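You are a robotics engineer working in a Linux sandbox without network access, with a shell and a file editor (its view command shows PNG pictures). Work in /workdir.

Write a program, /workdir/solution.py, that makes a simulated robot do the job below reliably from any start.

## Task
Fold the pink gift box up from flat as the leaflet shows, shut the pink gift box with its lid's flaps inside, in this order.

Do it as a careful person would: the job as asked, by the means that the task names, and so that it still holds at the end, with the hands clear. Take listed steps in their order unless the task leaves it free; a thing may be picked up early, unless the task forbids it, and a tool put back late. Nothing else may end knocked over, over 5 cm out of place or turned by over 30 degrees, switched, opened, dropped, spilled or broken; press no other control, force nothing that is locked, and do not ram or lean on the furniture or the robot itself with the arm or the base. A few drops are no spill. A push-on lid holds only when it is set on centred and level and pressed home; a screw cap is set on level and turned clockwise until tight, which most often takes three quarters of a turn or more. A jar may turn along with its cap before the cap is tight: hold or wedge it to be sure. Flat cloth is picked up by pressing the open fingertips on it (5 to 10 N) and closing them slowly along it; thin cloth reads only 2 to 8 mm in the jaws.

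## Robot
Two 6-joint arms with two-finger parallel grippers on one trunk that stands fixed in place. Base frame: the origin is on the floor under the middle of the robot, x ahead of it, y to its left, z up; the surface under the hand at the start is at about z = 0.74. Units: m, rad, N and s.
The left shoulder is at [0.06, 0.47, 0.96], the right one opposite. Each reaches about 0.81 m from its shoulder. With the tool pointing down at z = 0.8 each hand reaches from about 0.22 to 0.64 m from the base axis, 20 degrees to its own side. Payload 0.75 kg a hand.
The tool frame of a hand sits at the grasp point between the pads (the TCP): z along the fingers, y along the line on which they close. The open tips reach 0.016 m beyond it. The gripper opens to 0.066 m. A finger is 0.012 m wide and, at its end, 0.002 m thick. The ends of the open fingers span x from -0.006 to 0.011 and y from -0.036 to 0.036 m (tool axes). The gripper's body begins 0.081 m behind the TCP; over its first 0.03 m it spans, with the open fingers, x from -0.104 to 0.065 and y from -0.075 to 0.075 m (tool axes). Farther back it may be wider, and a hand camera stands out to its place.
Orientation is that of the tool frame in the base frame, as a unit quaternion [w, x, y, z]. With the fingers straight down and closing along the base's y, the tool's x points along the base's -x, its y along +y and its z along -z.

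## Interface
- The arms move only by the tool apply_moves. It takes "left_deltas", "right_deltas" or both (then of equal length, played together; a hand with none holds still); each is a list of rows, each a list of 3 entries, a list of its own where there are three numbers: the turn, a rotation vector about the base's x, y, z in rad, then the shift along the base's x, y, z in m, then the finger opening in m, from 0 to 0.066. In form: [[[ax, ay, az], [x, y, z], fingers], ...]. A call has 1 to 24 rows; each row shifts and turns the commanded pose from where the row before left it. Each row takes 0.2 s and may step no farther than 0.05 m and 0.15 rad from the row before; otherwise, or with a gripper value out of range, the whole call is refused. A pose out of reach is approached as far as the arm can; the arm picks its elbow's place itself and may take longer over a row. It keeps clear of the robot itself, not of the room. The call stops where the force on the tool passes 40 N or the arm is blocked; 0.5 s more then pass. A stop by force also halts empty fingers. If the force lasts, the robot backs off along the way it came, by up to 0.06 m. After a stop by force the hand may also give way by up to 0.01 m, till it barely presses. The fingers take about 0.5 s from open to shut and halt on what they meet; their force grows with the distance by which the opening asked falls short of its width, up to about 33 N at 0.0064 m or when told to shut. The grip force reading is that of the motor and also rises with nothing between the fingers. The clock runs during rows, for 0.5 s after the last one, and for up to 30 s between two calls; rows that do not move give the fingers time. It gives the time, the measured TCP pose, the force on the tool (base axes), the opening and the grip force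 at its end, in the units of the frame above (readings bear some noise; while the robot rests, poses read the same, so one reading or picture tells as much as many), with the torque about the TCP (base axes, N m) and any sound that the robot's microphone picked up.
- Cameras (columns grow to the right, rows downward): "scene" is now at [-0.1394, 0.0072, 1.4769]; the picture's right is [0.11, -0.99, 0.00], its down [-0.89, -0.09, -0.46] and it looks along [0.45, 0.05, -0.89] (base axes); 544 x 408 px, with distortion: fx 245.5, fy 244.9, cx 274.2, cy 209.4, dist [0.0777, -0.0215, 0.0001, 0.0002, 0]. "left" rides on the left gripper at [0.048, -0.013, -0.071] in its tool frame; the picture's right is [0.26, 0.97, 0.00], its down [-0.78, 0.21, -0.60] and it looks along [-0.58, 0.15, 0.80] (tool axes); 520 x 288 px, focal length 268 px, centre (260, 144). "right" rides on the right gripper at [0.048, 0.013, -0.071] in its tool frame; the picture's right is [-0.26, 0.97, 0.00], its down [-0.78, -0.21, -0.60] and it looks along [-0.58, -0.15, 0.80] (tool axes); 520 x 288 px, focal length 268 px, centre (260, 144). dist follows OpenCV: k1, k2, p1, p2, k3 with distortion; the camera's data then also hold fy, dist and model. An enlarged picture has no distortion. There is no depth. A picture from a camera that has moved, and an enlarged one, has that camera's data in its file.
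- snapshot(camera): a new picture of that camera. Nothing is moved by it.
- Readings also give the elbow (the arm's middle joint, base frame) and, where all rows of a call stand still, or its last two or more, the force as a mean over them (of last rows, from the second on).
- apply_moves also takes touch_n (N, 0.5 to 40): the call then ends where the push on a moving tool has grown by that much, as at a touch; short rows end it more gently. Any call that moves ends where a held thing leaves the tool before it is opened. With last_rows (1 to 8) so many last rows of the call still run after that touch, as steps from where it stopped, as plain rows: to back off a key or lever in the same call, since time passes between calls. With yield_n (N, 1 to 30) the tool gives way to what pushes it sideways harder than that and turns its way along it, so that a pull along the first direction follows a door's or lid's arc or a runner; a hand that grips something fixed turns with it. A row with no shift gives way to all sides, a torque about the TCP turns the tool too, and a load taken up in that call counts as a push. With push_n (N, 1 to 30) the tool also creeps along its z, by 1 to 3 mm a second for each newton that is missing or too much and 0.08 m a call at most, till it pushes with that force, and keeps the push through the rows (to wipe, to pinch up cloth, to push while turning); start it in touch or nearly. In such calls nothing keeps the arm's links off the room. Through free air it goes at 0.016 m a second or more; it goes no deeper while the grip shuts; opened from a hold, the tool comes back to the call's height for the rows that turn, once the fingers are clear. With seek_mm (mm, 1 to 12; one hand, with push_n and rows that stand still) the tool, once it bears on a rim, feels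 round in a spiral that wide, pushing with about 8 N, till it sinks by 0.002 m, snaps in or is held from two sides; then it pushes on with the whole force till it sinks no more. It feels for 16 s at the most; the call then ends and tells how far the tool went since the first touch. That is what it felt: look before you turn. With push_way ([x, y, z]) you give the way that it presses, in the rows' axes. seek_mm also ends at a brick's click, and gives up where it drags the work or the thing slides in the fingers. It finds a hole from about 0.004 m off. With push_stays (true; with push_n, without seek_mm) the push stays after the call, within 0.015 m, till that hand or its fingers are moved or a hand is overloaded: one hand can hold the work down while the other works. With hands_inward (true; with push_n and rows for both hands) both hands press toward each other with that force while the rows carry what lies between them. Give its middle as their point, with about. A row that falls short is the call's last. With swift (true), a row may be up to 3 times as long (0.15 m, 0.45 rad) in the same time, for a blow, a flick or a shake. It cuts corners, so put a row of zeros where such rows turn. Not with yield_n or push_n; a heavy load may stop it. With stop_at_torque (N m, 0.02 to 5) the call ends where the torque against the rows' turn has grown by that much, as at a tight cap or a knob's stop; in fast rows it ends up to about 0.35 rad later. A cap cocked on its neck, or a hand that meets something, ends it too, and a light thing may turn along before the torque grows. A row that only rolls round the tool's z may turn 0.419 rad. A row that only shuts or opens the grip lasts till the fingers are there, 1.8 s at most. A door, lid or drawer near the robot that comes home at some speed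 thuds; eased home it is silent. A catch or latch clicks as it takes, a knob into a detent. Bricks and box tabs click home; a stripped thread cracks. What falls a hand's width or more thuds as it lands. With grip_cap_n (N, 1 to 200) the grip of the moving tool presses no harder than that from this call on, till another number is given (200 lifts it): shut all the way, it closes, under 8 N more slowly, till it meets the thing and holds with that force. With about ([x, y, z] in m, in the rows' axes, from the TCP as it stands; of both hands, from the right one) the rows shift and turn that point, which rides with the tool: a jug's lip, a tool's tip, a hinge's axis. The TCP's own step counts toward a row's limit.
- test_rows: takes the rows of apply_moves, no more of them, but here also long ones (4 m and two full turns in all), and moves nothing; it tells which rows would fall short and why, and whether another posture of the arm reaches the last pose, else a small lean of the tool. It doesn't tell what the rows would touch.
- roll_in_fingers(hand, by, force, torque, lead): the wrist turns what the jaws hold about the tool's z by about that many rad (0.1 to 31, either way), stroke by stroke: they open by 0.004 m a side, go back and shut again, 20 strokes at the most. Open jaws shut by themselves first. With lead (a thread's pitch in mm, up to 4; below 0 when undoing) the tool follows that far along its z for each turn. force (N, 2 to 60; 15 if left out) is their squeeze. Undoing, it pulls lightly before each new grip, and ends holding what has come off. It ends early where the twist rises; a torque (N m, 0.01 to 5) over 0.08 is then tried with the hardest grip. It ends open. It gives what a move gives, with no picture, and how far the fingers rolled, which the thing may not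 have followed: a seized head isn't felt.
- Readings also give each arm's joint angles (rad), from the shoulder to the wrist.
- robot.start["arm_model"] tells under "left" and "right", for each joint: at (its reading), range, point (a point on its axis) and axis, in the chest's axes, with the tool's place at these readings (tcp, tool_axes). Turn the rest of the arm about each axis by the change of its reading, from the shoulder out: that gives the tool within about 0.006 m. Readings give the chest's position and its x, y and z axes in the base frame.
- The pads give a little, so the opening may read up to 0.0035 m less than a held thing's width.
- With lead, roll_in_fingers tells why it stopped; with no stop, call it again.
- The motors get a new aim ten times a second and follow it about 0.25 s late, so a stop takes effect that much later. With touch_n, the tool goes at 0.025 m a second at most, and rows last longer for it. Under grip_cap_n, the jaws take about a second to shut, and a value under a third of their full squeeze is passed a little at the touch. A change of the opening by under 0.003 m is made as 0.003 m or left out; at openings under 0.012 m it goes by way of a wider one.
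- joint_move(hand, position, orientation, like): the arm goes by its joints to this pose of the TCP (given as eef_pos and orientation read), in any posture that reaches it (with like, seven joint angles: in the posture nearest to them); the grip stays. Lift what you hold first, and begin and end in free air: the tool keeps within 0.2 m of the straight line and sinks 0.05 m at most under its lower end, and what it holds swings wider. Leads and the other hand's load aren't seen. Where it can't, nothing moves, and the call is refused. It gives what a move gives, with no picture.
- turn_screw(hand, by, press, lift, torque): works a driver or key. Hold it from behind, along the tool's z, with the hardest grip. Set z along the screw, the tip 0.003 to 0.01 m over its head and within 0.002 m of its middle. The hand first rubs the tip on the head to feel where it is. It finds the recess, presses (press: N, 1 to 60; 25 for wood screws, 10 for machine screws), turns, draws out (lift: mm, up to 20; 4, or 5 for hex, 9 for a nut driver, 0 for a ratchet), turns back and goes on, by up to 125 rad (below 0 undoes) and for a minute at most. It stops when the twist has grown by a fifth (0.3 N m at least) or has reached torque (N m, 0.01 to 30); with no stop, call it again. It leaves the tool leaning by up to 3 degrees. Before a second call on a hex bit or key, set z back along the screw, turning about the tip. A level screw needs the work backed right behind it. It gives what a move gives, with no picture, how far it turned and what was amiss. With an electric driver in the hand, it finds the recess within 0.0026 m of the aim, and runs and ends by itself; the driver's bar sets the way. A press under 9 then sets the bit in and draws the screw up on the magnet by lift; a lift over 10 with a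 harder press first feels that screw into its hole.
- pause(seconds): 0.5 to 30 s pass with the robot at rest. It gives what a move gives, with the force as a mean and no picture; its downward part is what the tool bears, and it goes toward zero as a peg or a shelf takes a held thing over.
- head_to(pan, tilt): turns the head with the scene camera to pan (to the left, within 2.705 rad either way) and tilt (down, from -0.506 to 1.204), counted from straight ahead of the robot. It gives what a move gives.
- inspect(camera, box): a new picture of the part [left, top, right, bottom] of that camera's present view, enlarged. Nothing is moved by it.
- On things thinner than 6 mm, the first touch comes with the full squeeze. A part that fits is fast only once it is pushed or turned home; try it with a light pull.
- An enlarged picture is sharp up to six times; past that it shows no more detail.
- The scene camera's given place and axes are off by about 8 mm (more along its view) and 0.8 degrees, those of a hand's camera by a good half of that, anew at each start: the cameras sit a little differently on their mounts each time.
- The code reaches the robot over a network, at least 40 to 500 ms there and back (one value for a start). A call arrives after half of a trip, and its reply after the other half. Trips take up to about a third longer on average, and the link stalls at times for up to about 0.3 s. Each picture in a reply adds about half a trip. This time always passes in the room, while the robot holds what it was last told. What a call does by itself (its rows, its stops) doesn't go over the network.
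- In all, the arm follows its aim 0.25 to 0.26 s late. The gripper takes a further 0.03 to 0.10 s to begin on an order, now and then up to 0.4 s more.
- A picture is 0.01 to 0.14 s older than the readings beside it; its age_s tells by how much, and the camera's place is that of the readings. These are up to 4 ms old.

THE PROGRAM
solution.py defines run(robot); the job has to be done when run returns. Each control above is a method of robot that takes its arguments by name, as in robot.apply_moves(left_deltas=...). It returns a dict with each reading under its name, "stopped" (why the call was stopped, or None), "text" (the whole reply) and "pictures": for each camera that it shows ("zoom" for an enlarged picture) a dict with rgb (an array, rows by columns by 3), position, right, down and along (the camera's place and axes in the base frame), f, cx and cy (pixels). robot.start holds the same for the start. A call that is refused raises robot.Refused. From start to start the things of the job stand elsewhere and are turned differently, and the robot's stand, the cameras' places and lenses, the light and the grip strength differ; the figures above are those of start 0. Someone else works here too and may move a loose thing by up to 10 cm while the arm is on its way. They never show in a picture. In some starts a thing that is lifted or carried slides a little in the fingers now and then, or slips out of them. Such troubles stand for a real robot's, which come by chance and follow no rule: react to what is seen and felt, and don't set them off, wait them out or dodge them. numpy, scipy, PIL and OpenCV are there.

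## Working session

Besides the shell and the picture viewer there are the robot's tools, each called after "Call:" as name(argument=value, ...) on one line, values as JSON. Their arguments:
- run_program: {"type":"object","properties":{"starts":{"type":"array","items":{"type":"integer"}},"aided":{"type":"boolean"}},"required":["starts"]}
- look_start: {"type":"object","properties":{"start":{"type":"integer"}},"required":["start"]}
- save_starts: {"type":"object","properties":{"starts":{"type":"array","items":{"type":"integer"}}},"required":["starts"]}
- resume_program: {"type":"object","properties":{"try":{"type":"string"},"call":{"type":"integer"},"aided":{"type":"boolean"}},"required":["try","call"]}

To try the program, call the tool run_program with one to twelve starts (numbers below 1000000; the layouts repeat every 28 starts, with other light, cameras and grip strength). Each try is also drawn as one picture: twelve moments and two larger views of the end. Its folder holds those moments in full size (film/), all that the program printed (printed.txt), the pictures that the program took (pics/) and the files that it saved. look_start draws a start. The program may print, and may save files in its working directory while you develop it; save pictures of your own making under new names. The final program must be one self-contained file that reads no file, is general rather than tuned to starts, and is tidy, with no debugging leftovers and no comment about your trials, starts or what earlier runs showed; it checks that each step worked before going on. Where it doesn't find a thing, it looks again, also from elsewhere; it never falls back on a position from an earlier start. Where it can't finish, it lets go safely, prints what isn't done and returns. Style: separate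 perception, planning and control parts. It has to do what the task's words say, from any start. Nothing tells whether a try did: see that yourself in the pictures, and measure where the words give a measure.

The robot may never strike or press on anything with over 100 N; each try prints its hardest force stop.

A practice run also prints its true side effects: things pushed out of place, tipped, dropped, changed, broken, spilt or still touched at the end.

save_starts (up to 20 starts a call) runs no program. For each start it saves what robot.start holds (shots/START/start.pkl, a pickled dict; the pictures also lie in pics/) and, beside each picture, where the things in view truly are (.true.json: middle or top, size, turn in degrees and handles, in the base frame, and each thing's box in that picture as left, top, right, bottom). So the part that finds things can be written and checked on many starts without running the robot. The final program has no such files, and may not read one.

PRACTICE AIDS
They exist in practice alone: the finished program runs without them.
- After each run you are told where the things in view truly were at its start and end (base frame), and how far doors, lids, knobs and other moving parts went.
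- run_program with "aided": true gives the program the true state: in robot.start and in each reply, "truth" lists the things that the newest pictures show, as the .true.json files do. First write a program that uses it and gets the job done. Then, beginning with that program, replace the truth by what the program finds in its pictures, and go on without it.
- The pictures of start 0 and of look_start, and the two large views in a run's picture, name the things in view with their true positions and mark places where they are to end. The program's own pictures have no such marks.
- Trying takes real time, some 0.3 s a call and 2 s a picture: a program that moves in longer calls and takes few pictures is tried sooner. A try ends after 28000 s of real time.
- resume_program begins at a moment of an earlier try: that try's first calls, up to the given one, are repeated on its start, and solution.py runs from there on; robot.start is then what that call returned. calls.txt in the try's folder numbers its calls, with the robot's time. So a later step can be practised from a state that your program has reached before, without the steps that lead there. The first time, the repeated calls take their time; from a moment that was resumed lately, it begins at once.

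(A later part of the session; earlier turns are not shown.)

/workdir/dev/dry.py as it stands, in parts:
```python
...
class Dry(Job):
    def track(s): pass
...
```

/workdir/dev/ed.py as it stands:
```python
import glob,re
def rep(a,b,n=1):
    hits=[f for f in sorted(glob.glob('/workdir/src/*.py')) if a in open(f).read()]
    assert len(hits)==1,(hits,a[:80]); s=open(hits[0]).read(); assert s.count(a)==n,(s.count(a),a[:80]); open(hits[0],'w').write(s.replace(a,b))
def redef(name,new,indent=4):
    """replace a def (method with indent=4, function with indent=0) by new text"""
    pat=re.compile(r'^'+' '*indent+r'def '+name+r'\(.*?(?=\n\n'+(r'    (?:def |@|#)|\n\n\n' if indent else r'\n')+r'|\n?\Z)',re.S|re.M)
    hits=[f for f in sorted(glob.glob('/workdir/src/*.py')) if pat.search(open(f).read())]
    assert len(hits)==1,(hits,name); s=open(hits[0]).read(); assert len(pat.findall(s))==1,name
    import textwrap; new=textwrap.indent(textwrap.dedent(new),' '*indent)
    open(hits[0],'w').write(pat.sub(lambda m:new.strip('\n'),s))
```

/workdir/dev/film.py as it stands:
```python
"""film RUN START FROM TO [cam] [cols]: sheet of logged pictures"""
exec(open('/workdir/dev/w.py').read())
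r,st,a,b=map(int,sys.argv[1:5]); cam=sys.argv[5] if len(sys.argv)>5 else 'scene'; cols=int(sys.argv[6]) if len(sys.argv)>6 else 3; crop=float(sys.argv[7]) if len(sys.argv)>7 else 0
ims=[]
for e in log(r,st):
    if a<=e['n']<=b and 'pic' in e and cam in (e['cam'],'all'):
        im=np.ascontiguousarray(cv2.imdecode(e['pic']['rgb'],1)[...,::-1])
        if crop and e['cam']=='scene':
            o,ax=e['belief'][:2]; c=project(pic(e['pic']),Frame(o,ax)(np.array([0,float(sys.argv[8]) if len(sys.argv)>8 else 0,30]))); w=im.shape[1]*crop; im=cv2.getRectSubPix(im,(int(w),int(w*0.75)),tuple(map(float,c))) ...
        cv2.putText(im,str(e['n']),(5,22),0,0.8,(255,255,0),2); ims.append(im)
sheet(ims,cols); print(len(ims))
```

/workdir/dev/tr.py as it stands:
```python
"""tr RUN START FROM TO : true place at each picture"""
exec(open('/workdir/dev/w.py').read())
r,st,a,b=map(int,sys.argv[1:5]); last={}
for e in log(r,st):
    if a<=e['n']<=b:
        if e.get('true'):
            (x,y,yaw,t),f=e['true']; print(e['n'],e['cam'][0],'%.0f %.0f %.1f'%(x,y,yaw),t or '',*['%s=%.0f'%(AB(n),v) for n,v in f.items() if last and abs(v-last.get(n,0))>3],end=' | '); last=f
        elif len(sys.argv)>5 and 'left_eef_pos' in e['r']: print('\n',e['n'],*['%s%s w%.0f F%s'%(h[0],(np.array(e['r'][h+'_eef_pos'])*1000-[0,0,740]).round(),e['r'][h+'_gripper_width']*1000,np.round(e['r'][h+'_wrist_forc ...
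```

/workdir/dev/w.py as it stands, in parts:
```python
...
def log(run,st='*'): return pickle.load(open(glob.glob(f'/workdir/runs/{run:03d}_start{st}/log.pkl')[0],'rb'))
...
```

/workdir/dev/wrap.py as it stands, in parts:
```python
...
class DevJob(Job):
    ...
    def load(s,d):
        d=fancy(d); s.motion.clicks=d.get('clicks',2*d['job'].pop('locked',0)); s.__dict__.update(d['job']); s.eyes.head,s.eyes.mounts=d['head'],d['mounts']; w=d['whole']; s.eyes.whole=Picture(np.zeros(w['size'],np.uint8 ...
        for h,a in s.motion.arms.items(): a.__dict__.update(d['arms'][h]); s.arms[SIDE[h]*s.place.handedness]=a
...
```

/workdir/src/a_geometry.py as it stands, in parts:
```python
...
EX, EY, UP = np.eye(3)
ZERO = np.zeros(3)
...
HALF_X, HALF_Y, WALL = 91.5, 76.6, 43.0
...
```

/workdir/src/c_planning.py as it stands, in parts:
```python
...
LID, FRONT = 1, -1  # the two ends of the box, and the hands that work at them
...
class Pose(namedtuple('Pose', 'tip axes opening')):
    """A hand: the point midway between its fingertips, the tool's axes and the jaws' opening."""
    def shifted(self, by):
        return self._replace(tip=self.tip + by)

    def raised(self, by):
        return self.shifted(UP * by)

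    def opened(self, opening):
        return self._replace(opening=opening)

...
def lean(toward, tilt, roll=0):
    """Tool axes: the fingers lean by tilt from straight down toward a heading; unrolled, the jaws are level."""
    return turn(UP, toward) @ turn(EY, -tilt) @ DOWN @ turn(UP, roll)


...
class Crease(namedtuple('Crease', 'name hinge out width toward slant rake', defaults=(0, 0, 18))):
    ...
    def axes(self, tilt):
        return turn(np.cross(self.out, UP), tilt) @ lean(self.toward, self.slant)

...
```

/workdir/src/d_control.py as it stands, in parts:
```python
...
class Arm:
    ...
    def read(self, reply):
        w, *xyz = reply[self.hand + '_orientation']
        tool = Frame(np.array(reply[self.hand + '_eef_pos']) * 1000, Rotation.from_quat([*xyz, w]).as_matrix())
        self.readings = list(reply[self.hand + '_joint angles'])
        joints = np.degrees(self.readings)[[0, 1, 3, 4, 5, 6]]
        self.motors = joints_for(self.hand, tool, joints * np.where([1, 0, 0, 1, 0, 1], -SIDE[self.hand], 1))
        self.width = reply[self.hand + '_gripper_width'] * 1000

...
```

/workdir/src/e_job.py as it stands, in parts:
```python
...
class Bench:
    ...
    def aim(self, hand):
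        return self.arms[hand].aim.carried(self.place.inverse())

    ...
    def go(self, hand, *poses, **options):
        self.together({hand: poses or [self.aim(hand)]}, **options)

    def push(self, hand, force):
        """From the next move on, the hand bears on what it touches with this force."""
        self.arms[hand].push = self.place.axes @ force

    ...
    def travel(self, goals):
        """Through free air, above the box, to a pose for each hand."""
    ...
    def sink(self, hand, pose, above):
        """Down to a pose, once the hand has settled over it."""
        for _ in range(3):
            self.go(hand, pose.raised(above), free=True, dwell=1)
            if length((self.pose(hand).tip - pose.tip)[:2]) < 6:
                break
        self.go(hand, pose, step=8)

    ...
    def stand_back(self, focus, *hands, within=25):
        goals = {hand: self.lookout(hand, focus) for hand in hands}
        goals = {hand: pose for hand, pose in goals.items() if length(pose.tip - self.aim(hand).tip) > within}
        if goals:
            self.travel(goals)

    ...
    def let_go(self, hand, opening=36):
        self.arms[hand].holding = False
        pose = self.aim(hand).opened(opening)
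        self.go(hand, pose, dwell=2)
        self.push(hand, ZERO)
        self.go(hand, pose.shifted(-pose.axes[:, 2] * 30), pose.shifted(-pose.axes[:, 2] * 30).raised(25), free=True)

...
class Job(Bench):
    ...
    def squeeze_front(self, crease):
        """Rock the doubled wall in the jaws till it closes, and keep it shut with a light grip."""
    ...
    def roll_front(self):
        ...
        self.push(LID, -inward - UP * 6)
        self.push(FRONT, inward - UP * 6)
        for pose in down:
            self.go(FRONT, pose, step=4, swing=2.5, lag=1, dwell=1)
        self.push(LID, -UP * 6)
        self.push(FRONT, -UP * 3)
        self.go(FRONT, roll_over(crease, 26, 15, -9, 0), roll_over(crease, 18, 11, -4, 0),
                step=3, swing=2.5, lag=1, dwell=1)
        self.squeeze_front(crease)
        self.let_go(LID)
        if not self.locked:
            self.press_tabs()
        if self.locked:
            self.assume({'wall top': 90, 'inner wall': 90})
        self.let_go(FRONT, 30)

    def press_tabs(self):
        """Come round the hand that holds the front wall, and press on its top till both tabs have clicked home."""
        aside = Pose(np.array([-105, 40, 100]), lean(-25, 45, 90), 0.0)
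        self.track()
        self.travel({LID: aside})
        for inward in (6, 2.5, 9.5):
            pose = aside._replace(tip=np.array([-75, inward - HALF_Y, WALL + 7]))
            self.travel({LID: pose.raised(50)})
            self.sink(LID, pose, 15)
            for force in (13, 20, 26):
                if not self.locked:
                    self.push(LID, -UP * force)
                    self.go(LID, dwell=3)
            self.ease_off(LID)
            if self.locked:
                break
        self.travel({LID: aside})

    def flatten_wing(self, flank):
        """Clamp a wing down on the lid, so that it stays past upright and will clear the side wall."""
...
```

```bash
cd /workdir && for s in 34 41 38; do echo "--- $s"; dev/o 87 $s | awk '/rolling/{f=1} /raising the wings/{f=0} f' | cut -c1-190 | head -44; done
```

```text
--- 34
261 == rolling the front wall in t=504
266   . sink 425 -44 1 L[-102  35  19]e[-1 2 -0]w50
268   . shut_o 426 -45 2 NS=89 L[-92 32 21]e[-0 -1 1]w2
273   . sink 426 -45 1 NS=89 L[-92 34 20]e[ 0 -0 0]w2 F[ 12 -186  38]e[ 0 -1 -0]w54
275   . bend_f 423 -44 2 IW=4 NFE=90 WT=6 FW=91 NS=90 FFE=91 L[-95 34 20]e[-3 -1 1]w2 F[ 12 -97 66]e[-0 -1 1]w54
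277   . bend_f 425 -42 3 IW=12 NFE=108 WT=63 FW=91 NS=90 FFE=113 FS=79 L[-94 34 20]e[-2 -1 0]w2 F[ 14 -72 42]e[ 2 -4 1]w54
279   . bend_f 426 -42 3 IW=12 NFE=100 WT=65 FW=91 NS=90 FFE=114 FS=80 L[-92 35 20]e[-0 0 1]w2 F[ 16 -72 41]e[ 4 -4 1]w55
287   . sink 426 -42 3 IW=11 NFE=94 WT=70 FW=90 NS=87 FFE=114 FS=81 L[94 32 20]e[-1 -1 0]w50 F[ 13 -76 40]e[ 4 -5 -0]w55
289   . shut_o 426 -42 3 IW=10 NFE=93 WT=74 FW=89 NS=87 FFE=90 FS=90 L[91 32 19]e[-0 -1 -0]w2 F[ 13 -77 39]e[ 3 -5 -1]w55
291   . roll_f 425 -42 4 IW=10 NFE=93 WT=76 FW=88 NS=87 FFE=90 FS=92 L[89 33 19]e[-1 0 -0]w2 F[ 12 -77 38]e[ 3 -5 -2]w55
294   . roll_f 425 -42 4 IW=18 NFE=93 WT=98 FW=91 NS=90 FFE=90 FS=92 L[92 33 19]e[-1 0 -0]w2 F[ 12 -64 23]e[-0 -2 -3]w48
296   . roll_f 425 -42 3 IW=34 NFE=90 WT=98 FW=91 NS=90 FFE=90 FS=92 L[92 33 19]e[-1 0 -0]w2 F[ 11 -62 15]e[-1 -0 -3]w39
298   . roll_f 425 -41 3 IW=57 NFE=90 WT=98 FW=90 NS=90 FFE=90 FS=92 L[93 34 19]e[-0 1 -1]w2 F[ 11 -66 13]e[-1 2 2]w23
300   . pinch 425 -42 3 IW=62 NFE=90 WT=96 FW=88 NS=90 FFE=90 FS=92 L[92 33 19]e[-1 0 -0]w2 F[ 10 -68 14]e[-2 5 2]w21
302   . pinch off 12.2 z 3.29 tilt 0 425 -42 3 L[92 33 19]e[-1 -0 -0]w2 F[ 10 -72 15]e[-2 2 -0]w14
304   . pinch off 6.3 z 2.80 tilt 0 425 -42 3 L[92 33 19]e[-1 -0 -1]w2 F[ 10 -75 15]e[-2 -1 -1]w9
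306   . pinch off 6.3 z 3.03 tilt 0 425 -42 3 L[92 33 19]e[-1 -0 -1]w2 F[ 10 -74 15]e[-2 -1 -1]w8
308   . pinch off 6.4 z 2.94 tilt 0 425 -42 3 L[92 33 19]e[-1 -0 -1]w2 F[ 10 -74 13]e[-2 -1 -2]w9
316   . sink off 6.4 z 1.93 tilt 0 425 -42 3 L[-73 -71 50]e[ 2 -0 0]w0 F[ 10 -75 12]e[-2 -1 -3]w9
317 !! heard: click, click
318   . press_ off 6.3 z 1.62 tilt 0 425 -42 3 L[-73 -70 48]e[ 2 0 -2]w0 F[ 10 -75 12]e[-2 -1 -4]w9
319 !! stopped in row 4 (left hand): the force on the tool passed its limit at 40 N 
319 MISHAP a move was stopped in row 4 (left hand): the force on the tool passed its limit at 40 N roll_front:1559/press_tabs:1577/ease_off:1250
320   . off 6.4 z 1.59 tilt 0 424 -40 2 L[-75 -62 50]e[0 0 0]w0 F[ 8 -73 12]e[-4 1 -4]w9
330  seen 431 -36 2.8   IW=97(saw 103) NFE=90 WT=82(saw 77) FW=89 NS=89 FFE=90 FS=92 FBE=77
--- 41
276 == rolling the front wall in t=554
281   . sink 425 -47 -0 L[-102  29  24]e[-1 -4 5]w50
283   . shut_o 427 -49 0 NS=89 L[-90 27 25]e[ 2 -6 6]w2
288   . sink 426 -49 -1 NS=89 L[-92 29 25]e[ 1 -6 5]w2 F[ 12 -183  40]e[0 1 0]w55
290   . bend_f 422 -50 0 NFE=90 IW=4 WT=5 FW=91 NS=89 FFE=91 L[-97 27 24]e[-3 -8 5]w2 F[ 14 -97 66]e[ 2 -1 0]w55
292   . bend_f 422 -49 1 NFE=108 IW=13 WT=62 FW=92 NS=89 FFE=112 FS=79 L[-97 27 24]e[-3 -7 5]w2 F[ 15 -70 43]e[ 3 -3 2]w55
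294   . bend_f 423 -49 0 NFE=92 IW=12 WT=65 FW=91 NS=89 FFE=112 FS=80 L[-96 28 25]e[-3 -6 5]w2 F[ 15 -70 42]e[ 3 -2 2]w56
302   . sink 423 -48 0 NFE=90 IW=11 WT=70 FW=89 NS=88 FFE=112 FS=81 L[96 35 32]e[2 2 0]w50 F[ 18 -72 41]e[ 3 -3 0]w56
304   . shut_o 425 -49 0 NFE=89 IW=10 WT=75 FW=88 NS=88 FFE=90 FS=90 L[93 33 33]e[2 0 1]w2 F[ 18 -73 39]e[ 3 -4 -1]w55
306   . roll_f 423 -49 1 NFE=90 IW=10 WT=77 FW=88 NS=88 FFE=90 FS=92 L[89 35 32]e[1 2 1]w2 F[ 17 -74 38]e[ 3 -4 -2]w55
309   . roll_f 423 -50 1 NFE=91 IW=20 WT=97 FW=90 NS=90 FFE=90 FS=92 L[92 35 32]e[1 2 1]w2 F[ 16 -65 24]e[ 4 -3 -2]w49
311   . roll_f 423 -50 1 NFE=90 IW=33 WT=99 FW=91 NS=90 FFE=90 FS=92 L[92 34 33]e[1 1 1]w2 F[ 15 -61 18]e[ 3 1 -1]w37
313   . roll_f 423 -49 1 NFE=90 IW=57 WT=98 FW=90 NS=90 FFE=90 FS=92 L[93 35 32]e[2 2 1]w2 F[ 15 -65 16]e[3 3 4]w22
315   . pinch 422 -50 1 NFE=90 IW=63 WT=96 FW=88 NS=90 FFE=90 FS=92 L[92 34 32]e[0 0 1]w2 F[ 13 -68 16]e[1 5 4]w20
317   . pinch off 11.6 z 3.29 tilt 0 422 -51 1 L[91 33 32]e[ 0 -0 1]w2 F[ 13 -71 18]e[1 2 2]w14
319   . pinch off 6.3 z 2.96 tilt 0 421 -51 1 L[91 33 32]e[-0 -0 1]w2 F[ 13 -74 17]e[ 1 -1 1]w9
321   . pinch off 6.3 z 3.19 tilt 0 422 -51 1 L[91 33 32]e[-0 -0 1]w2 F[ 13 -74 16]e[ 1 -1 1]w8
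323   . pinch off 6.3 z 3.04 tilt 0 421 -51 1 L[91 33 32]e[-0 -0 1]w2 F[ 13 -74 16]e[ 1 -1 1]w9
332   . sink off 6.3 z 2.02 tilt 0 421 -52 1 L[-73 -70 50]e[ 2 1 -0]w0 F[ 14 -73 15]e[ 0 -1 -1]w9
333 !! heard: click, click
334   . press_ off 6.3 z 1.63 tilt 0 421 -52 0 L[-73 -70 48]e[ 2 0 -2]w0 F[ 14 -73 15]e[ 0 -1 -1]w9
335 !! left hand : row 4 (row 4: the arm would meet the other arm; short by 0.009 m and 0.0 rad)
335 !! stopped in row 4 (left hand): the force on the tool passed its limit at 40 N 
335 MISHAP a move was stopped in row 4 (left hand): the force on the tool passed its limit at 40 N roll_front:1559/press_tabs:1577/ease_off:1250
336   . off 6.3 z 1.64 tilt 0 422 -50 -1 L[-74 -62 50]e[0 0 0]w0 F[ 13 -71 14]e[-1 0 -1]w9
346  seen 429 -47 -0.3   NFE=90 IW=98(saw 103) WT=81(saw 75) FW=89 NS=89 FBE=65 FFE=90 FS=92
346 == turning in the far back ear t=675
380  seen 391 43 -0.3   IW=87(saw 103) WT=92(saw 75) FBE=82
--- 38
277 == rolling the front wall in t=474
282   . sink 424 -48 0 L[-104  31  22]e[-3 -2 2]w50
284   . shut_o 423 -48 0 NS=89 L[-93 30 22]e[-2 -3 2]w2
289   . sink 423 -48 0 NS=89 L[-92 31 22]e[-2 -3 2]w2 F[ 12 -185  37]e[-0 0 0]w55
291   . bend_f 423 -47 1 NFE=90 WT=5 FW=91 NS=89 FFE=91 L[-93 31 22]e[-2 -3 2]w2 F[ 13 -97 66]e[ 1 -0 0]w55
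293   . bend_f 423 -47 1 NFE=109 IW=13 WT=64 FW=92 NS=89 FFE=115 FS=79 L[-93 31 22]e[-2 -3 2]w2 F[ 14 -71 42]e[ 2 -3 1]w55
295   . bend_f 423 -47 1 NFE=92 IW=12 WT=66 FW=91 NS=89 FFE=115 FS=80 L[-93 31 22]e[-2 -3 2]w2 F[ 14 -71 41]e[ 2 -3 1]w56
304   . sink 424 -47 1 NFE=90 IW=11 WT=71 FW=90 NS=88 FFE=116 FS=82 L[94 30 26]e[-0 -3 1]w50 F[ 13 -73 40]e[ 2 -3 -0]w56
306   . shut_o 425 -47 1 NFE=90 IW=10 WT=75 FW=90 NS=88 FFE=90 FS=90 L[92 29 26]e[ 1 -4 2]w2 F[ 13 -74 38]e[ 2 -4 -2]w56
308   . roll_f 423 -46 2 NFE=90 IW=9 WT=76 FW=90 NS=88 FFE=90 FS=92 L[90 31 26]e[ 1 -2 2]w2 F[ 12 -74 38]e[ 1 -4 -2]w56
311   . roll_f 423 -46 2 NFE=90 IW=14 WT=98 FW=91 NS=90 FFE=90 FS=92 L[91 30 26]e[ 1 -2 2]w2 F[ 14 -63 24]e[ 2 -1 -1]w49
313   . roll_f 423 -46 2 NFE=90 IW=32 WT=99 FW=91 NS=90 FFE=90 FS=92 L[92 30 26]e[ 1 -3 2]w2 F[ 12 -61 19]e[0 1 0]w36
315   . roll_f 424 -44 1 NFE=90 IW=58 WT=98 FW=90 NS=90 FFE=90 FS=92 L[93 31 26]e[ 2 -2 1]w2 F[ 12 -64 15]e[-0 4 3]w22
317   . pinch 423 -46 0 NFE=90 IW=62 WT=96 FW=88 NS=90 FFE=90 FS=92 L[92 29 26]e[ 1 -3 2]w2 F[ 10 -67 15]e[-2 7 2]w20
319   . pinch 423 -46 1 NFE=90 IW=70 WT=91 FW=88 NS=90 FFE=90 FS=92 L[91 29 26]e[ 1 -4 2]w2 F[ 10 -69 17]e[-2 5 1]w18
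321   . pinch 422 -47 1 NFE=92 IW=77 WT=84 FW=90 NS=89 FFE=90 FS=92 L[91 28 26]e[ 0 -4 1]w2 F[ 10 -69 18]e[-2 5 2]w19
323   . pinch off 11.1 z 3.65 tilt 0 423 -46 0 L[91 28 26]e[ 1 -4 1]w2 F[ 10 -71 18]e[-2 2 2]w13
325   . pinch off 6.3 z 2.87 tilt 0 423 -46 1 L[92 29 26]e[ 1 -3 1]w2 F[ 11 -74 16]e[-1 -0 0]w9
327   . pinch off 6.3 z 2.97 tilt 0 423 -46 1 L[92 29 26]e[ 1 -4 2]w2 F[ 11 -73 15]e[-1 0 -0]w8
329   . pinch off 6.3 z 2.97 tilt 0 423 -46 1 L[92 29 26]e[ 1 -4 2]w2 F[ 11 -73 15]e[-1 0 -0]w8
337   . sink off 6.3 z 2.88 tilt 0 423 -46 1 L[-72 -72 53]e[ 3 -1 3]w0 F[ 12 -73 15]e[-1 0 -0]w8
339   . press_ off 6.3 z 2.33 tilt 0 423 -46 1 L[-72 -71 48]e[ 3 -0 -2]w0 F[ 12 -73 15]e[-1 -0 -1]w8
340 !! heard: click, click
341   . press_ off 6.3 z 1.77 tilt 0 423 -46 1 L[-72 -70 47]e[ 3 0 -3]w0 F[ 12 -73 14]e[-1 0 -1]w8
349  seen 423 -46 0.6   NFE=90 IW=99(saw 90) WT=80(saw 90) FW=89 NS=89 FBE=79 FFE=90 FS=92
```

```bash
cd /workdir && for s in 34 38 39 41 40 32 33 35 36 42 44 29; do echo "--- $s: $(dev/o 87 $s | grep -c '==') steps; $(dev/o 87 $s | grep -E 'MISHAP|thud' | cut -c1-150)"; dev/o 87 $s | grep '==' | sed -e 's/.*== //' -e 's/ t=.*//' | sort | uniq -c | awk '$1>1'; done
```

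```text
--- 34: 17 steps; 319 MISHAP a move was stopped in row 4 (left hand): the force on the tool passed its limit at 40 N roll_front:1559/press_tabs:1577/ease_off:1250
--- 38: 17 steps; 
--- 39: 17 steps; 
--- 41: 18 steps; 335 MISHAP a move was stopped in row 4 (left hand): the force on the tool passed its limit at 40 N roll_front:1559/press_tabs:1577/ease_off:1250
      2 turning in the far back ear
--- 40: 18 steps; 
      2 turning in the far back ear
--- 32: 17 steps; 321 MISHAP a move was stopped in row 4 (left hand): the force on the tool passed its limit at 40 N roll_front:1559/press_tabs:1577/ease_off:1250
--- 33: 18 steps; 340 MISHAP a move was stopped in row 4 (left hand): the force on the tool passed its limit at 40 N roll_front:1559/press_tabs:1577/ease_off:1250
      2 turning in the far back ear
--- 35: 18 steps; 
      2 turning in the far back ear
--- 36: 18 steps; 
      2 turning in the far back ear
--- 42: 17 steps; 339 MISHAP a move was stopped in row 4 (left hand): the force on the tool passed its limit at 40 N roll_front:1559/press_tabs:1577/ease_off:1250
--- 44: 18 steps; 321 MISHAP a move was stopped in row 4 (left hand): the force on the tool passed its limit at 40 N roll_front:1559/press_tabs:1577/ease_off:1250
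      2 turning in the far back ear
--- 29: 18 steps; 
      2 turning in the far back ear
```

```bash
cd /workdir && python3 dev/tr.py 87 34 312 322 lr; python3 dev/tr.py 87 38 333 345 lr; ls runs/087_start34/film | head -20; python3 dev/film.py 87 34 316 321 all 3
```

```text
 312 l[310.   6. 104.] w0 F[  3. -11.  -6.] r[ 441. -117.   30.] w9 F[4. 4. 9.] 
 313 l[ 348. -106.  104.] w0 F[-4. 13.  2.] r[ 441. -117.   30.] w9 F[ 3.  3. 10.] 
 314 l[ 348. -107.   70.] w0 F[-5. 12.  3.] r[ 441. -117.   30.] w9 F[3. 4. 9.] 
 315 l[ 350. -107.   56.] w0 F[-3.  8.  3.] r[ 441. -117.   30.] w9 F[ 2.  4. 10.] 316 s 425 -42 3.1  | 
 317 l[ 349. -106.   54.] w0 F[  4. -11.  14.] r[ 441. -117.   30.] w9 F[3. 2. 8.] 318 s 425 -42 3.1  | 
 319 l[346. -99.  56.] w0 F[ 2. -8. -1.] r[ 439. -115.   30.] w9 F[1. 1. 1.] 320 s 424 -40 1.9  | 
 321 l[ 350. -107.   72.] w0 F[  3. -16.  -6.] r[ 446. -111.   40.] w9 F[-1. -0. -6.] 
 322 l[316. -95. 105.] w0 F[  4. -15.  -5.] r[ 446. -111.   41.] w9 F[ 0.  1. -6.] 
 333 l[303.  -7. 114.] w0 F[  3. -10.  -5.] r[ 442. -122.   29.] w8 F[-4. -2. 12.] 
 334 l[ 342. -112.  109.] w0 F[-3. 13.  2.] r[ 442. -122.   29.] w8 F[-2. -2. 13.] 
 335 l[ 335. -114.   72.] w0 F[-2.  5.  4.] r[ 442. -122.   29.] w8 F[-3. -2. 12.] 
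 336 l[ 342. -116.   63.] w0 F[-2. 10.  4.] r[ 442. -122.   29.] w8 F[-2. -2. 13.] 337 s 423 -46 0.6  | 
 338 l[ 342. -115.   58.] w0 F[-2.  5. 15.] r[ 442. -123.   28.] w8 F[ 3.  2. 10.] 339 s 423 -46 0.6  IW=105 WT=75 | 
 340 l[ 342. -114.   58.] w0 F[ 1. -1. 21.] r[ 442. -122.   28.] w8 F[ 2.  2. 10.] 341 s 423 -46 0.6  IW=100 WT=80 | 
 342 l[ 345. -117.  123.] w0 F[ 2. -1. -6.] r[ 442. -122.   28.] w8 F[ 2.  2. 12.] 
 343 l[310.  -5. 114.] w0 F[  2. -10.  -4.] r[ 442. -122.   28.] w8 F[ 2.  2. 12.] 
 344 l[309.  -5. 114.] w0 F[  2. -10.  -6.] r[ 438. -125.   20.] w30 F[0. 1. 2.] 
 345 l[309.  -5. 114.] w0 F[ 2. -9. -4.] r[ 445. -122.   84.] w30 F[-0.  1. -6.] 00_0s.png
01_36s.png
02_77s.png
03_120s.png
04_172s.png
05_263s.png
06_327s.png
07_455s.png
08_681s.png
09_839s.png
10_992s.png
11_1124s.png
3
```

View /tmp/m.png

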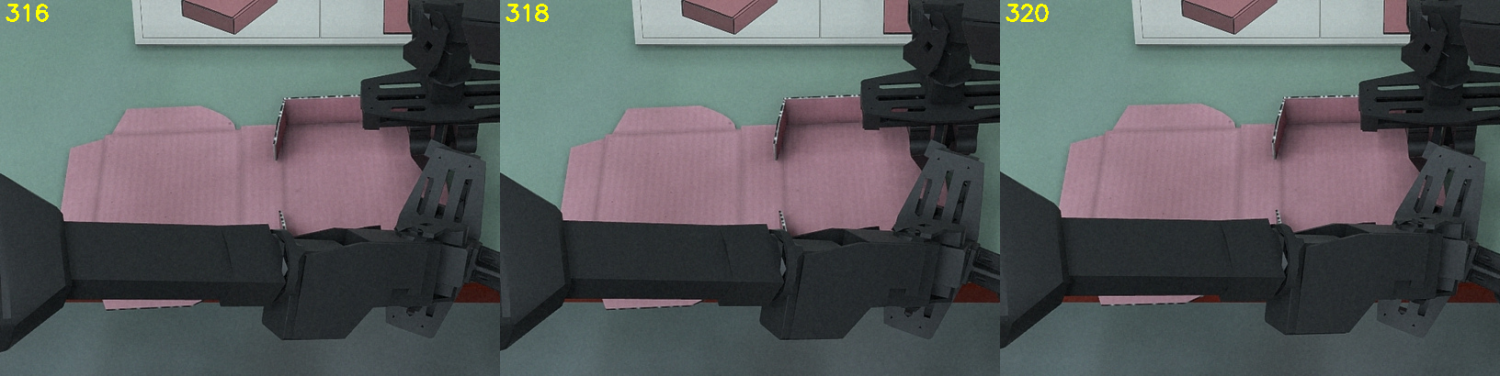

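```bash
cd /workdir && cat > /tmp/ear.py <<'EOF'
import pickle,sys
for s in sys.argv[2:]:
    L=pickle.load(open(f'runs/{int(sys.argv[1]):03d}_start{s}/log.pkl','rb'))
    out=[];last=None
    for e in L:
        if e.get('true') and ('front' in e['task']) :
            f=e['true'][1]; v=(round(f.get('far back ear',-1)),round(f.get('near back ear',-1)))
            if v!=last: out.append(f"{e['n']}:{v}")
            last=v
    print(s,*out)
EOF
python3 /tmp/ear.py 87 34 41 38 40 35 36 29; python3 dev/tr.py 87 41 322 330 l;  python3 dev/film.py 87 41 302 328 all 4
```

```text
34 176:(82, 82) 236:(81, 82) 311:(77, 82)
41 190:(82, 83) 326:(65, 83)
38 191:(82, 83) 332:(79, 83)
40 179:(82, 83) 322:(65, 83)
35 176:(83, 84) 326:(74, 84)
36 188:(82, 83) 282:(81, 83) 347:(69, 83)
29 187:(81, 84) 322:(64, 84)

 322 l[510.  -7.  44.] w2 F[ 1. -1. 11.] 323 s 421 -51 0.6  | 
 324 l[510.  -6.  43.] w36 F[-2.  2. -1.] 
 325 l[514.  18.  85.] w36 F[10. -7. -6.] 326 s 421 -51 0.6  FBE=65 | 
 327 l[301.  -4. 112.] w0 F[  2. -10.  -4.] 
 328 l[301.  -5. 113.] w0 F[ 3. -9. -4.] 
 329 l[ 339. -116.  102.] w0 F[-3. 12.  2.] 
 330 l[ 336. -117.   73.] w0 F[-0.  5.  2.] 13
```

View /tmp/m.png

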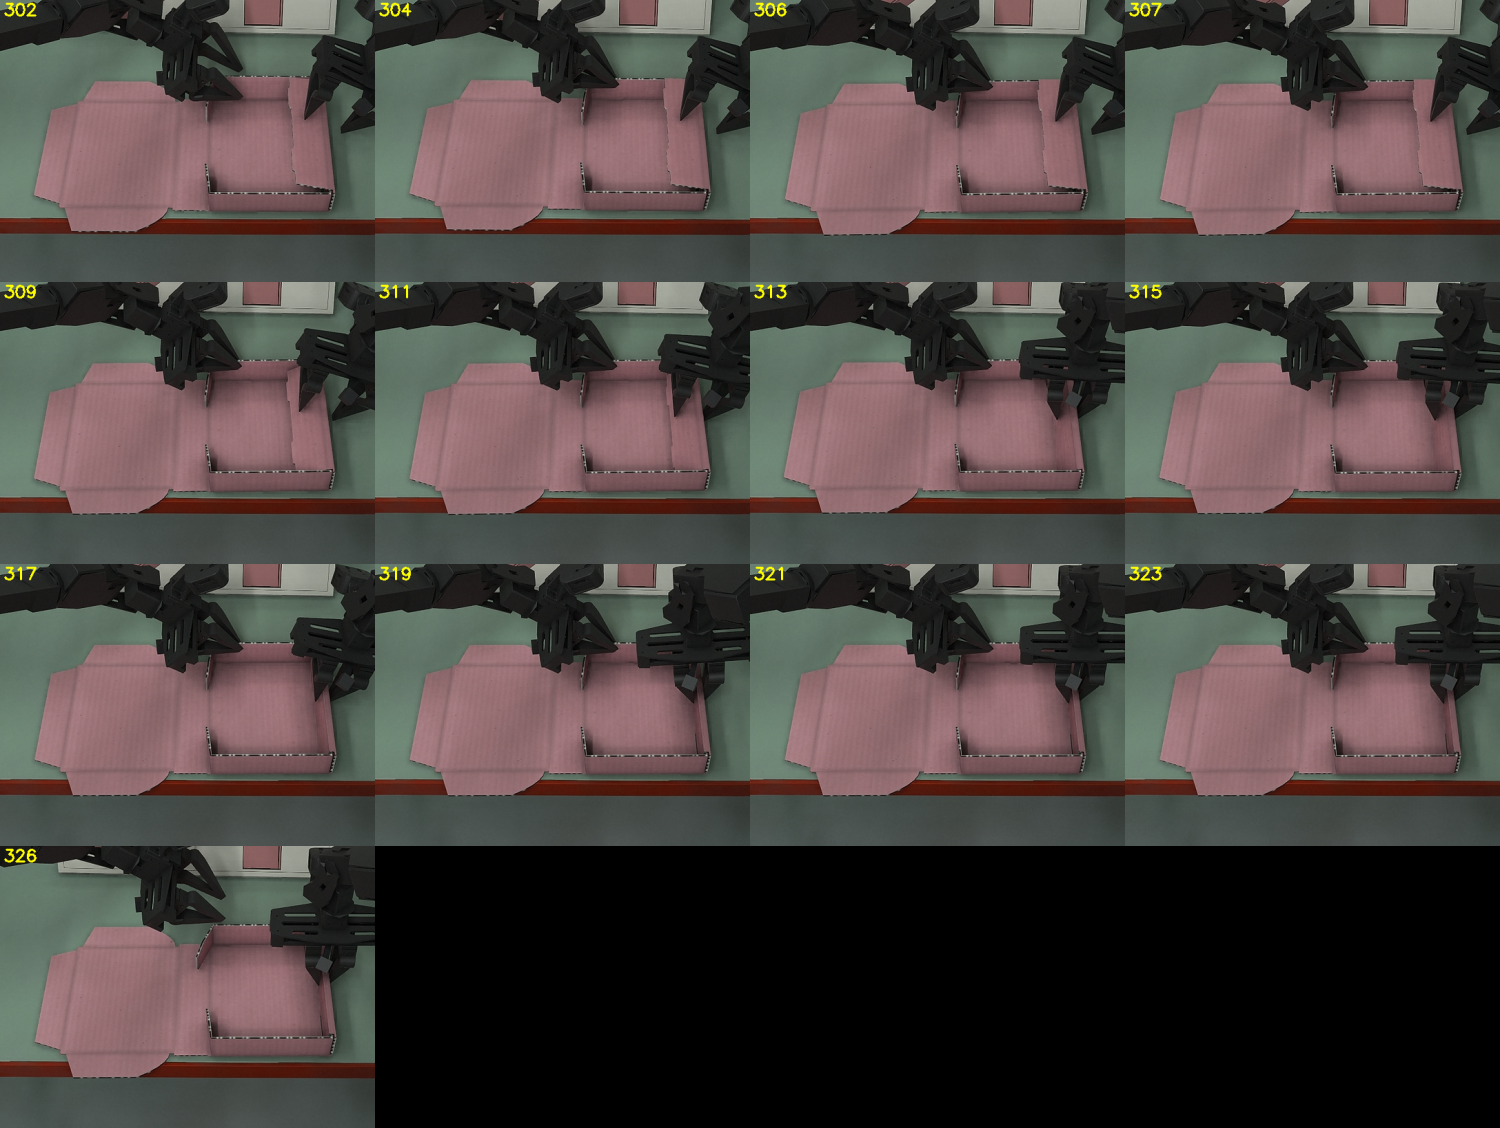

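```bash
cd /workdir && python3 - <<'EOF'
exec(open('/workdir/dev/ed.py').read())
redef('let_go','''def let_go(self, hand, opening=36, back=30):
    """Open the jaws, draw the hand so far back along its fingers, and lift it."""
    self.arms[hand].holding = False
    pose = self.aim(hand).opened(opening)
    self.go(hand, pose, dwell=2)
    self.push(hand, ZERO)
    pose = pose.shifted(-pose.axes[:, 2] * back)
    self.go(hand, pose, pose.raised(55 - back), free=True)
''')
rep('''        self.squeeze_front(crease)
        self.let_go(LID)
''','''        self.squeeze_front(crease)
        self.let_go(LID, back=0)
''')
redef('press_tabs','''def press_tabs(self):
    """Come round the hand that holds the front wall, and press on its top till both tabs have clicked home."""
    aside = Pose(np.array([-105, 40, 100]), lean(-25, 45, 90), 0.0)
    beside = aside._replace(tip=np.array([-105, 6 - HALF_Y, 82]))
    self.track()
    self.travel({LID: aside})
    self.travel({LID: beside})
    for inward in (6, 2.5, 9.5):
        self.sink(LID, aside._replace(tip=np.array([-77, inward - HALF_Y, WALL + 7])), 15)
        for force in (13, 20, 26):
            if not self.locked:
                self.push(LID, -UP * force)
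                self.go(LID, dwell=3)
        self.push(LID, ZERO)
        self.go(LID, self.pose(LID).raised(16), beside, free=True)
        if self.locked:
            break
    self.travel({LID: aside})
''')
EOF
cat dev/dry.py | head -60; python3 dev/dry.py | tail -30
```

```text
"""kinematic dry run of src with ideal outcomes: python3 dev/dry.py [x y yaw handedness]"""
exec(open('/workdir/dev/w.py').read())
from scipy.spatial import cKDTree
def cloud(lo,hi,d=12):
    g=np.stack(np.meshgrid(*[np.linspace(a,b,max(2,int((b-a)/d)+1)) for a,b in zip(lo,hi)]),-1).reshape(-1,3); return g[((g==lo)|(g==hi)).any(1)]
PARTS=dict(rail=cloud((-22,-75,-111),(22,75,-81)),d405=cloud((-104,-22,-125),(-22,22,-81)),cam=cloud((22,-28,-110),(65,28,-66)),wrist=cloud((-32,-32,-235),(32,32,-111)))
BODY=np.vstack(list(PARTS.values())); PN=[k for k,v in PARTS.items() for _ in v]+['finger']*200
def fingers(w): return np.array([[3.5+sx*(4.9+k*14),s*(w/2+t*(2+k*26)),16-97*k] for s in(-1,1) for k in np.linspace(0,1,12) for sx in(-1,1) for t in(0,1)])
class Fake:
    Refused=ValueError
    def __init__(s):
        s.start=start(0)[0]; s.q={h:rjoints(s.start,h) for h in HANDS}; s.w=dict.fromkeys(HANDS,66.); s.t=s.n=0; s.worst={}; s.job=None
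    def note(s,k,v,x=''): s.worst[k]=min(s.worst.get(k,(1e9,)),(round(float(v)),s.where+x))
    def joint_move(s,**k): raise ValueError
    def apply_moves(s,**k):
        f=sys._getframe(1); names=[]
        while f: names.append((f.f_code.co_name,f.f_lineno,f.f_code.co_filename)); f=f.f_back
        s.where='/'.join([f'{a}:{b}' for a,b,c in names if 'e_job' in c and a not in('go','together','work')][:3]).replace('grip_from_above','gfa'); s.n+=1; N=len(next(iter(k.values()))); assert N<=24; s.t+=0.7+0.2*N
        for i in range(N):
            for h in HANDS:
                if h+'_deltas' in k:
                    t,d,w=k[h+'_deltas'][i]; assert length(t)<=0.15 and length(d)<=0.05 and 0<=w<=0.066
                    T=tool_frame(h,s.q[h]); q=joints_for(h,Frame(T.origin+np.array(d)*1000,from_vector(np.degrees(t))@T.axes),s.q[h]); s.note('jump',-np.abs(q-s.q[h]).max()); s.q[h]=q; s.w[h]=w*1000
                    s.note('q1',69-q[1]); s.note('q2',q[2]); s.note('q4',q[4])
            T={h:tool_frame(h,s.q[h]) for h in HANDS}; P={h:T[h](np.vstack([BODY,fingers(s.w[h])])) for h in HANDS}
            if length(T[LEFT].origin-T[RIGHT].origin)<330: d,j=cKDTree(P[LEFT]).query(P[RIGHT]); m=d.argmin(); s.note('hands',d[m],f'[{PN[j[m]]},{PN[m]},{i+1}/{N}]')
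            for h in HANDS:
                B=T[h](BODY); m=B[:,0]>305
                if m.any(): s.note('table',B[m,2].min()-740)
                if h+'_deltas' in k: Q=s.job.place(Shape(s.job.folds).points); d=cKDTree(Q).query(P[h] if 'travel' in s.where and s.job.arms[LID].aim.tip[2]>0 else B)[0]; s.note('box',d.min() if 'travel' in s.where or not s.job.motion.arms[h].holding else 99,f'[{h[0]}{PN[d.argmin()]}]')
                s.note('plate',np.where(P[h][:,2]<845,P[h][:,0]-177,99).min()); s.note('leaflet',(600+(s.job.edge or 319)-319+0.5*(P[h][:,2]-740)-P[h][:,0]).min())
        r=dict(text='click click' if 'press_tabs' in s.where and 'hold_down' not in s.where and 'travel' not in s.where else '',stopped=None)
        for h in HANDS:
            T=tool_frame(h,s.q[h]); q=Rotation.from_matrix(T.axes).as_quat(); j=np.zeros(7); j[[0,1,3,4,5,6]]=np.radians(s.q[h])*([-1,1,1,-1,1,-1] if h==LEFT else 1)
            r.update({h+'_eef_pos':T.origin/1000,h+'_orientation':[q[3],*q[:3]],h+'_joint angles':j,h+'_gripper_width':max(s.w[h],2)/1000})
        return r
PLAY*=0; STIFFNESS=STIFFNESS*1e6
A=[float(x) for x in sys.argv[1:]] or [480,-45,10,1]
LIM=dict(jump=-16,q1=2,q2=27,q4=17,hands=22,table=14,box=16,plate=8,leaflet=5)
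import os
ALL=os.environ.get("ALL","@@")
class Dry(Job):
    def track(s): pass
    def read_creases(s,h): pass
    def calibrate(s):
        s.place=Frame.level((A[0],A[1],740),A[2])@Frame(ZERO,np.diag([1,A[3],1])); s.edge=(A+[319])[4]
        s.motion.swing({arm: Pose(np.array([370, SIDE[hand] * 330, TABLE_Z + 200]), DOWN, OPEN) for hand, arm in s.motion.arms.items()})
        for hand, arm in s.motion.arms.items():
            aside = arm.aim
            for pose in calibration_poses(hand): s.motion.swing({arm: pose})
            s.motion.swing({arm: aside}); s.arms[SIDE[hand]*s.place.handedness]=arm
    def next_step(s):
        w={k:v for k,v in R.worst.items() if v[0]<LIM[k] or ALL in getattr(s,"name","")}
        if w: print(getattr(s,'name',''),'|',*[f'{k}={v[0]}@{v[1]}' for k,v in w.items()])
        R.worst={}; st=super().next_step(); s.name=st and st[0]; return st
    def retreat(s):
        import traceback; print([f'{f.name}:{f.lineno}' for f in traceback.extract_tb(sys.exc_info()[2]) if 'e_job' in f.filename],{h:q.round() for h,q in R.q.items()}); sys.exit()
R=Fake(); J=Dry(R); R.job=J; J.work(); print('calls',R.n,'t %.0f'%R.t)
rolling the front wall in | box=2@travel:163/come:167/bend_front_over:451[lfinger] hands=10@travel:163/press_tabs:517/roll_front:507[d405,wrist,6/15]
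raising the wings | q4=15@sink:177/come:169/take:336
calls 397 t 823
```

```bash
cd /workdir && python3 - <<'EOF'
exec(open('/workdir/dev/ed.py').read())
rep('''    self.track()
        self.travel({LID: aside})
''','''    self.stand_back(0, LID)
        self.track()
        self.travel({LID: aside})
''')
EOF
ALL=rolling python3 dev/dry.py | tail -30;  ALL=rolling python3 dev/dry.py 480 -45 10 -1; ALL=rolling python3 dev/dry.py 440 -45 10 1 270
```

```text
rolling the front wall in | jump=-8@roll_front:492/attempt:696 q1=6@shut_on_card:205/gfa:224/hold_side:421 q2=46@travel:163/come:167/gfa:223 q4=27@bend_front_over:455/roll_front:489/attempt:696 table=49@let_go:214/roll_front:505/attempt:696 box=2@travel:163/come:167/bend_front_over:451[lfinger] plate=14@press_tabs:527/roll_front:507/attempt:696 leaflet=58@sink:177/come:169/gfa:223 hands=22@roll_front:502/attempt:696[d405,rail,3/7]
raising the wings | q4=15@sink:177/come:169/take:336
calls 398 t 825
rolling the front wall in | jump=-8@roll_front:492/attempt:696 q1=6@shut_on_card:205/gfa:224/hold_side:421 q2=46@travel:163/come:167/gfa:223 q4=27@bend_front_over:455/roll_front:489/attempt:696 table=49@let_go:214/roll_front:505/attempt:696 plate=14@press_tabs:527/roll_front:507/attempt:696 leaflet=58@sink:177/come:169/gfa:223 box=2@travel:163/come:167/bend_front_over:451[rfinger] hands=22@roll_front:502/attempt:696[rail,d405,3/7]
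raising the wings | q4=15@sink:177/come:169/take:336
calls 398 t 825
raising the sides | plate=5@sink:177/come:169/take:336
rolling the front wall in | jump=-8@roll_front:492/attempt:696 q1=6@shut_on_card:205/gfa:224/hold_side:421 q2=43@travel:163/come:167/gfa:223 q4=26@bend_front_over:455/roll_front:489/attempt:696 table=57@let_go:214/roll_front:505/attempt:696 box=2@travel:163/come:167/bend_front_over:451[lfinger] plate=5@press_tabs:527/roll_front:507/attempt:696 leaflet=21@sink:177/come:169/gfa:223 hands=19@roll_front:502/attempt:696[d405,rail,2/7]
raising the wings | plate=7@sink:177/come:169/take:336
calls 389 t 810
```

```bash
cd /workdir && sed -e "s/s.note('hands',d\[m\]/s.note('hands',d[m] if 'press_tabs' in s.where else 99/" dev/dry.py > /tmp/dry2.py && ALL=rolling python3 /tmp/dry2.py | grep -o "hands=[^ ]*"; ALL=rolling python3 /tmp/dry2.py 480 -45 10 -1 | grep -o "hands=[^ ]*"; cp src/e_job.py /tmp/e_keep.py; sed -i 's/self.go(LID, self.pose(LID).raised(16), beside, free=True)/self.go(LID, self.pose(LID).raised(16), self.pose(LID).raised(62).shifted((4,0,0)), free=True)/' src/e_job.py; ALL=rolling python3 /tmp/dry2.py | grep -o "hands=[^ ]*"; cp /tmp/e_keep.py src/e_job.py
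```

```text
hands=34@press_tabs:527/roll_front:507/attempt:696[finger,cam,1/2]
hands=34@press_tabs:527/roll_front:507/attempt:696[cam,finger,1/2]
hands=21@press_tabs:527/roll_front:507/attempt:696[finger,cam,3/3]
```

```bash
cd /workdir && cat src/a_geometry.py
```

```text
"""Folds a flat mailer box up with two arms and shuts its lid.

Lengths are in mm, angles in degrees and forces in N. Moves are planned in the box's own axes.
"""
import re
from collections import Counter, namedtuple
from contextlib import suppress
from itertools import product

import cv2
import numpy as np
from scipy.ndimage import map_coordinates
from scipy.optimize import least_squares
from scipy.spatial.transform import Rotation

# ======================================================================== geometry

EX, EY, UP = np.eye(3)
ZERO = np.zeros(3)
TABLE_Z = 740.0


class Mishap(Exception):
    """Something did not go as planned; the step under way has to start over."""


def sin(degrees):
    return np.sin(np.radians(degrees))


def cos(degrees):
    return np.cos(np.radians(degrees))


def heading(v):
    return np.degrees(np.arctan2(v[1], v[0]))


def length(v):
    return float(np.linalg.norm(v))


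def turn(axis, degrees):
    """Rotation matrix about a unit axis."""
    x, y, z = axis
    k = np.array([[0, -z, y], [z, 0, -x], [-y, x, 0]])
    return np.eye(3) + sin(degrees) * k + (1 - cos(degrees)) * k @ k


def to_vector(rotation):
    return np.degrees(Rotation.from_matrix(rotation).as_rotvec())


def from_vector(vector):
    return Rotation.from_rotvec(np.radians(vector)).as_matrix()


class Frame:
    """A rigid placement. Calling it maps a point from its own axes to those it stands in."""

    def __init__(self, origin=ZERO, axes=np.eye(3)):
        self.origin, self.axes = np.array(origin, float), np.array(axes, float)

    @classmethod
    def level(cls, origin, yaw):
        return cls(origin, turn(UP, yaw))

    @classmethod
    def about(cls, point, axis, degrees):
        rotation = turn(axis, degrees)
        return cls(point - rotation @ point, rotation)

    def __call__(self, point):
        return np.asarray(point, float) @ self.axes.T + self.origin

    def __matmul__(self, other):
        return Frame(self(other.origin), self.axes @ other.axes)

    def inverse(self):
        return Frame(-self.origin @ self.axes, self.axes.T)

    @property
    def yaw(self):
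        return heading(self.axes[:, 0])

    @property
    def handedness(self):
        return 1 if np.linalg.det(self.axes) > 0 else -1


# ======================================================================== the blank
# Box axes: origin under the middle of the base, Y toward the lid, X away from the robot. Where the
# lid lies to the robot's right, these axes are mirrored and the hands swap their parts.

CARD = 3.0
HALF_X, HALF_Y, WALL = 91.5, 76.6, 43.0
EAR_Y, LID_X, LID_LENGTH, FLAP = 73.2, 87.0, 143.1, 35.0
LID_START = HALF_Y + WALL
LID_END = LID_START + LID_LENGTH


class Panel:
    """A convex piece of card. Its outline, on the flat blank, begins with its own crease."""

    def __init__(self, name, parent, outline, creases=(0,)):
        self.name, self.parent = name, parent
        corners = np.c_[np.array(outline, float), np.zeros(len(outline))]
        sides = np.roll(corners, -1, 0) - corners
        ways = sides / np.linalg.norm(sides, axis=1)[:, None]
        normals = np.cross(ways, UP)
        normals *= np.sign(normals[0] @ (corners[0] - corners.mean(0)))
        self.hinge, self.axis = corners[0] + UP * CARD / 2, np.cross(UP, normals[0])
        self.planes = np.vstack([normals, UP, -UP])
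        self.offsets = np.r_[(normals * corners).sum(1), CARD, 0]
        self.pink = np.array([k in creases for k in range(len(corners))] + [True, True])
        marks = [(corner + side * (k + 0.5) / n + UP * z, way)
                 for corner, side, way in zip(corners, sides, ways)
                 for n in [max(1, round(length(side) / 5))] for k in range(n) for z in (0, CARD)]
        self.marks, self.ways = (np.array(column) for column in zip(*marks))


def blank_panels():
    def band(x0, y0, x1, y1):
        return [(-x0, y0), (x0, y0), (x1, y1), (-x1, y1)]

    panels = [
        Panel('base', None, band(HALF_X, -HALF_Y, HALF_X, HALF_Y), (0, 1, 2, 3)),
        Panel('front wall', 'base', band(93.3, -HALF_Y, 93.3, -119.6), (0, 2)),
        Panel('wall top', 'front wall', band(89.3, -119.6, 89.3, -126.4), (0, 2)),
        Panel('inner wall', 'wall top', band(89.3, -126.4, 86.5, -167.3)),
        Panel('back wall', 'base', band(92, HALF_Y, 92, LID_START), (0, 2)),
        Panel('lid', 'back wall', band(LID_X, LID_START, LID_X, LID_END), (0, 1, 2, 3)),
        Panel('flap', 'lid', band(82.2, LID_END, 70.6, LID_END + FLAP))]
    for which, sign in (('near', -1), ('far', 1)):
        def placed(*outline):
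            return [(sign * x, y) for x, y in outline]

        side = which + ' side'
        panels += [
            Panel(side, 'base', placed((HALF_X, -EAR_Y), (HALF_X, EAR_Y), (135, EAR_Y),
                                       (135, -EAR_Y)), (0, 1, 3)),
            Panel(which + ' front ear', side, placed((94.8, -EAR_Y), (133.2, -EAR_Y), (133.2, -109),
                                                     (123.3, -128.8), (94.8, -128.8))),
            Panel(which + ' back ear', side, placed((94.8, EAR_Y), (133.2, EAR_Y), (133.2, 104.5),
                                                    (123.3, 124), (94.8, 124))),
            Panel(which + ' tab', 'inner wall', placed((33, -167.3), (68.5, -167.3), (65.5, -170.3),
                                                       (35.5, -170.3))),
            Panel(which + ' wing', 'lid', placed((LID_X, 126.8), (LID_X, 256.5), (122.4, 243), (122.4, 163),
                                                 (108, 140), (101.6, 133), (94, 128)))]
    return panels


PANELS = blank_panels()
FLAT = {panel.name: 0.0 for panel in PANELS}


def unfold(folds):
    """The frame of each panel in the box's axes, for these crease angles."""
    frames = {None: Frame()}
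    for panel in PANELS:
        frames[panel.name] = frames[panel.parent] @ Frame.about(panel.hinge, panel.axis, folds[panel.name])
    return frames


# ======================================================================== the arms

LEFT, RIGHT = HANDS = 'left', 'right'
SIDE = {LEFT: 1, RIGHT: -1}
SHOULDER = {hand: np.array([60, 470 * SIDE[hand], 960.0]) for hand in HANDS}
UPPER_ARM, FOREARM, WRIST_TO_TOOL = np.array([59.55, 0, 300]), 300.0, 199.8
JOINTS = ((UP, ZERO), (EY, UPPER_ARM), (EY, UP * FOREARM), (UP, ZERO), (EY, ZERO), (UP, UP * WRIST_TO_TOOL))
LOWEST = np.array([-174, -103, 15, -171, -103, -171])
HIGHEST = np.array([174, 69, 177, 171, 124, 171])
TIP = np.array([3.5, 0, 16])  # the middle of the fingertips, in the tool's axes
TIP_HALF_WIDTH, OPEN = 4.9, 66.0
HAND_BODY = np.array([(x, side * y, z) for x, y in ((-104, 22), (0, 75), (65, 28)) for side in (-1, 1)
                      for z in (-81, -111)])
TRUNK = 177.0  # the robot lets no part of a hand come nearer than this x


def arm_frames(hand, joints):
    """A frame at each joint, from the shoulder out, and last that of the tool."""
    frames = [Frame(SHOULDER[hand])]
    for (axis, link), angle in zip(JOINTS, joints):
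        rotation = turn(axis, angle)
        frames.append(frames[-1] @ Frame(rotation @ link, rotation))
    return frames


def tool_frame(hand, joints):
    return arm_frames(hand, joints)[-1]


def joints_for(hand, tool, near=None):
    """The joint angles for a tool frame: nearest to those given, else in the usual posture."""
    wrist = tool(-UP * WRIST_TO_TOOL) - SHOULDER[hand]
    upper, crook = length(UPPER_ARM), heading(UPPER_ARM[[2, 0]])
    cosine = (wrist @ wrist - upper ** 2 - FOREARM ** 2) / (2 * upper * FOREARM)
    elbow = np.degrees(np.arccos(np.clip(cosine, -1, 1)))
    pitch = heading((wrist[2], length(wrist[:2]))) - heading((upper + FOREARM * cos(elbow), FOREARM * sin(elbow)))
    rest = (turn(UP, heading(wrist)) @ turn(EY, pitch + elbow)).T @ tool.axes
    joints = np.array([heading(wrist), pitch - crook, elbow + crook, heading(rest[:, 2]),
                       heading((rest[2, 2], length(rest[:2, 2]))), heading((-rest[2, 0], rest[2, 1]))])
    if near is None:
        return joints
    flipped = joints * [1, 1, 1, 1, -1, 1] + [0, 0, 0, 180, 0, 180]
    return near + min(((option - near + 180) % 360 - 180 for option in (joints, flipped)), key=length)
```

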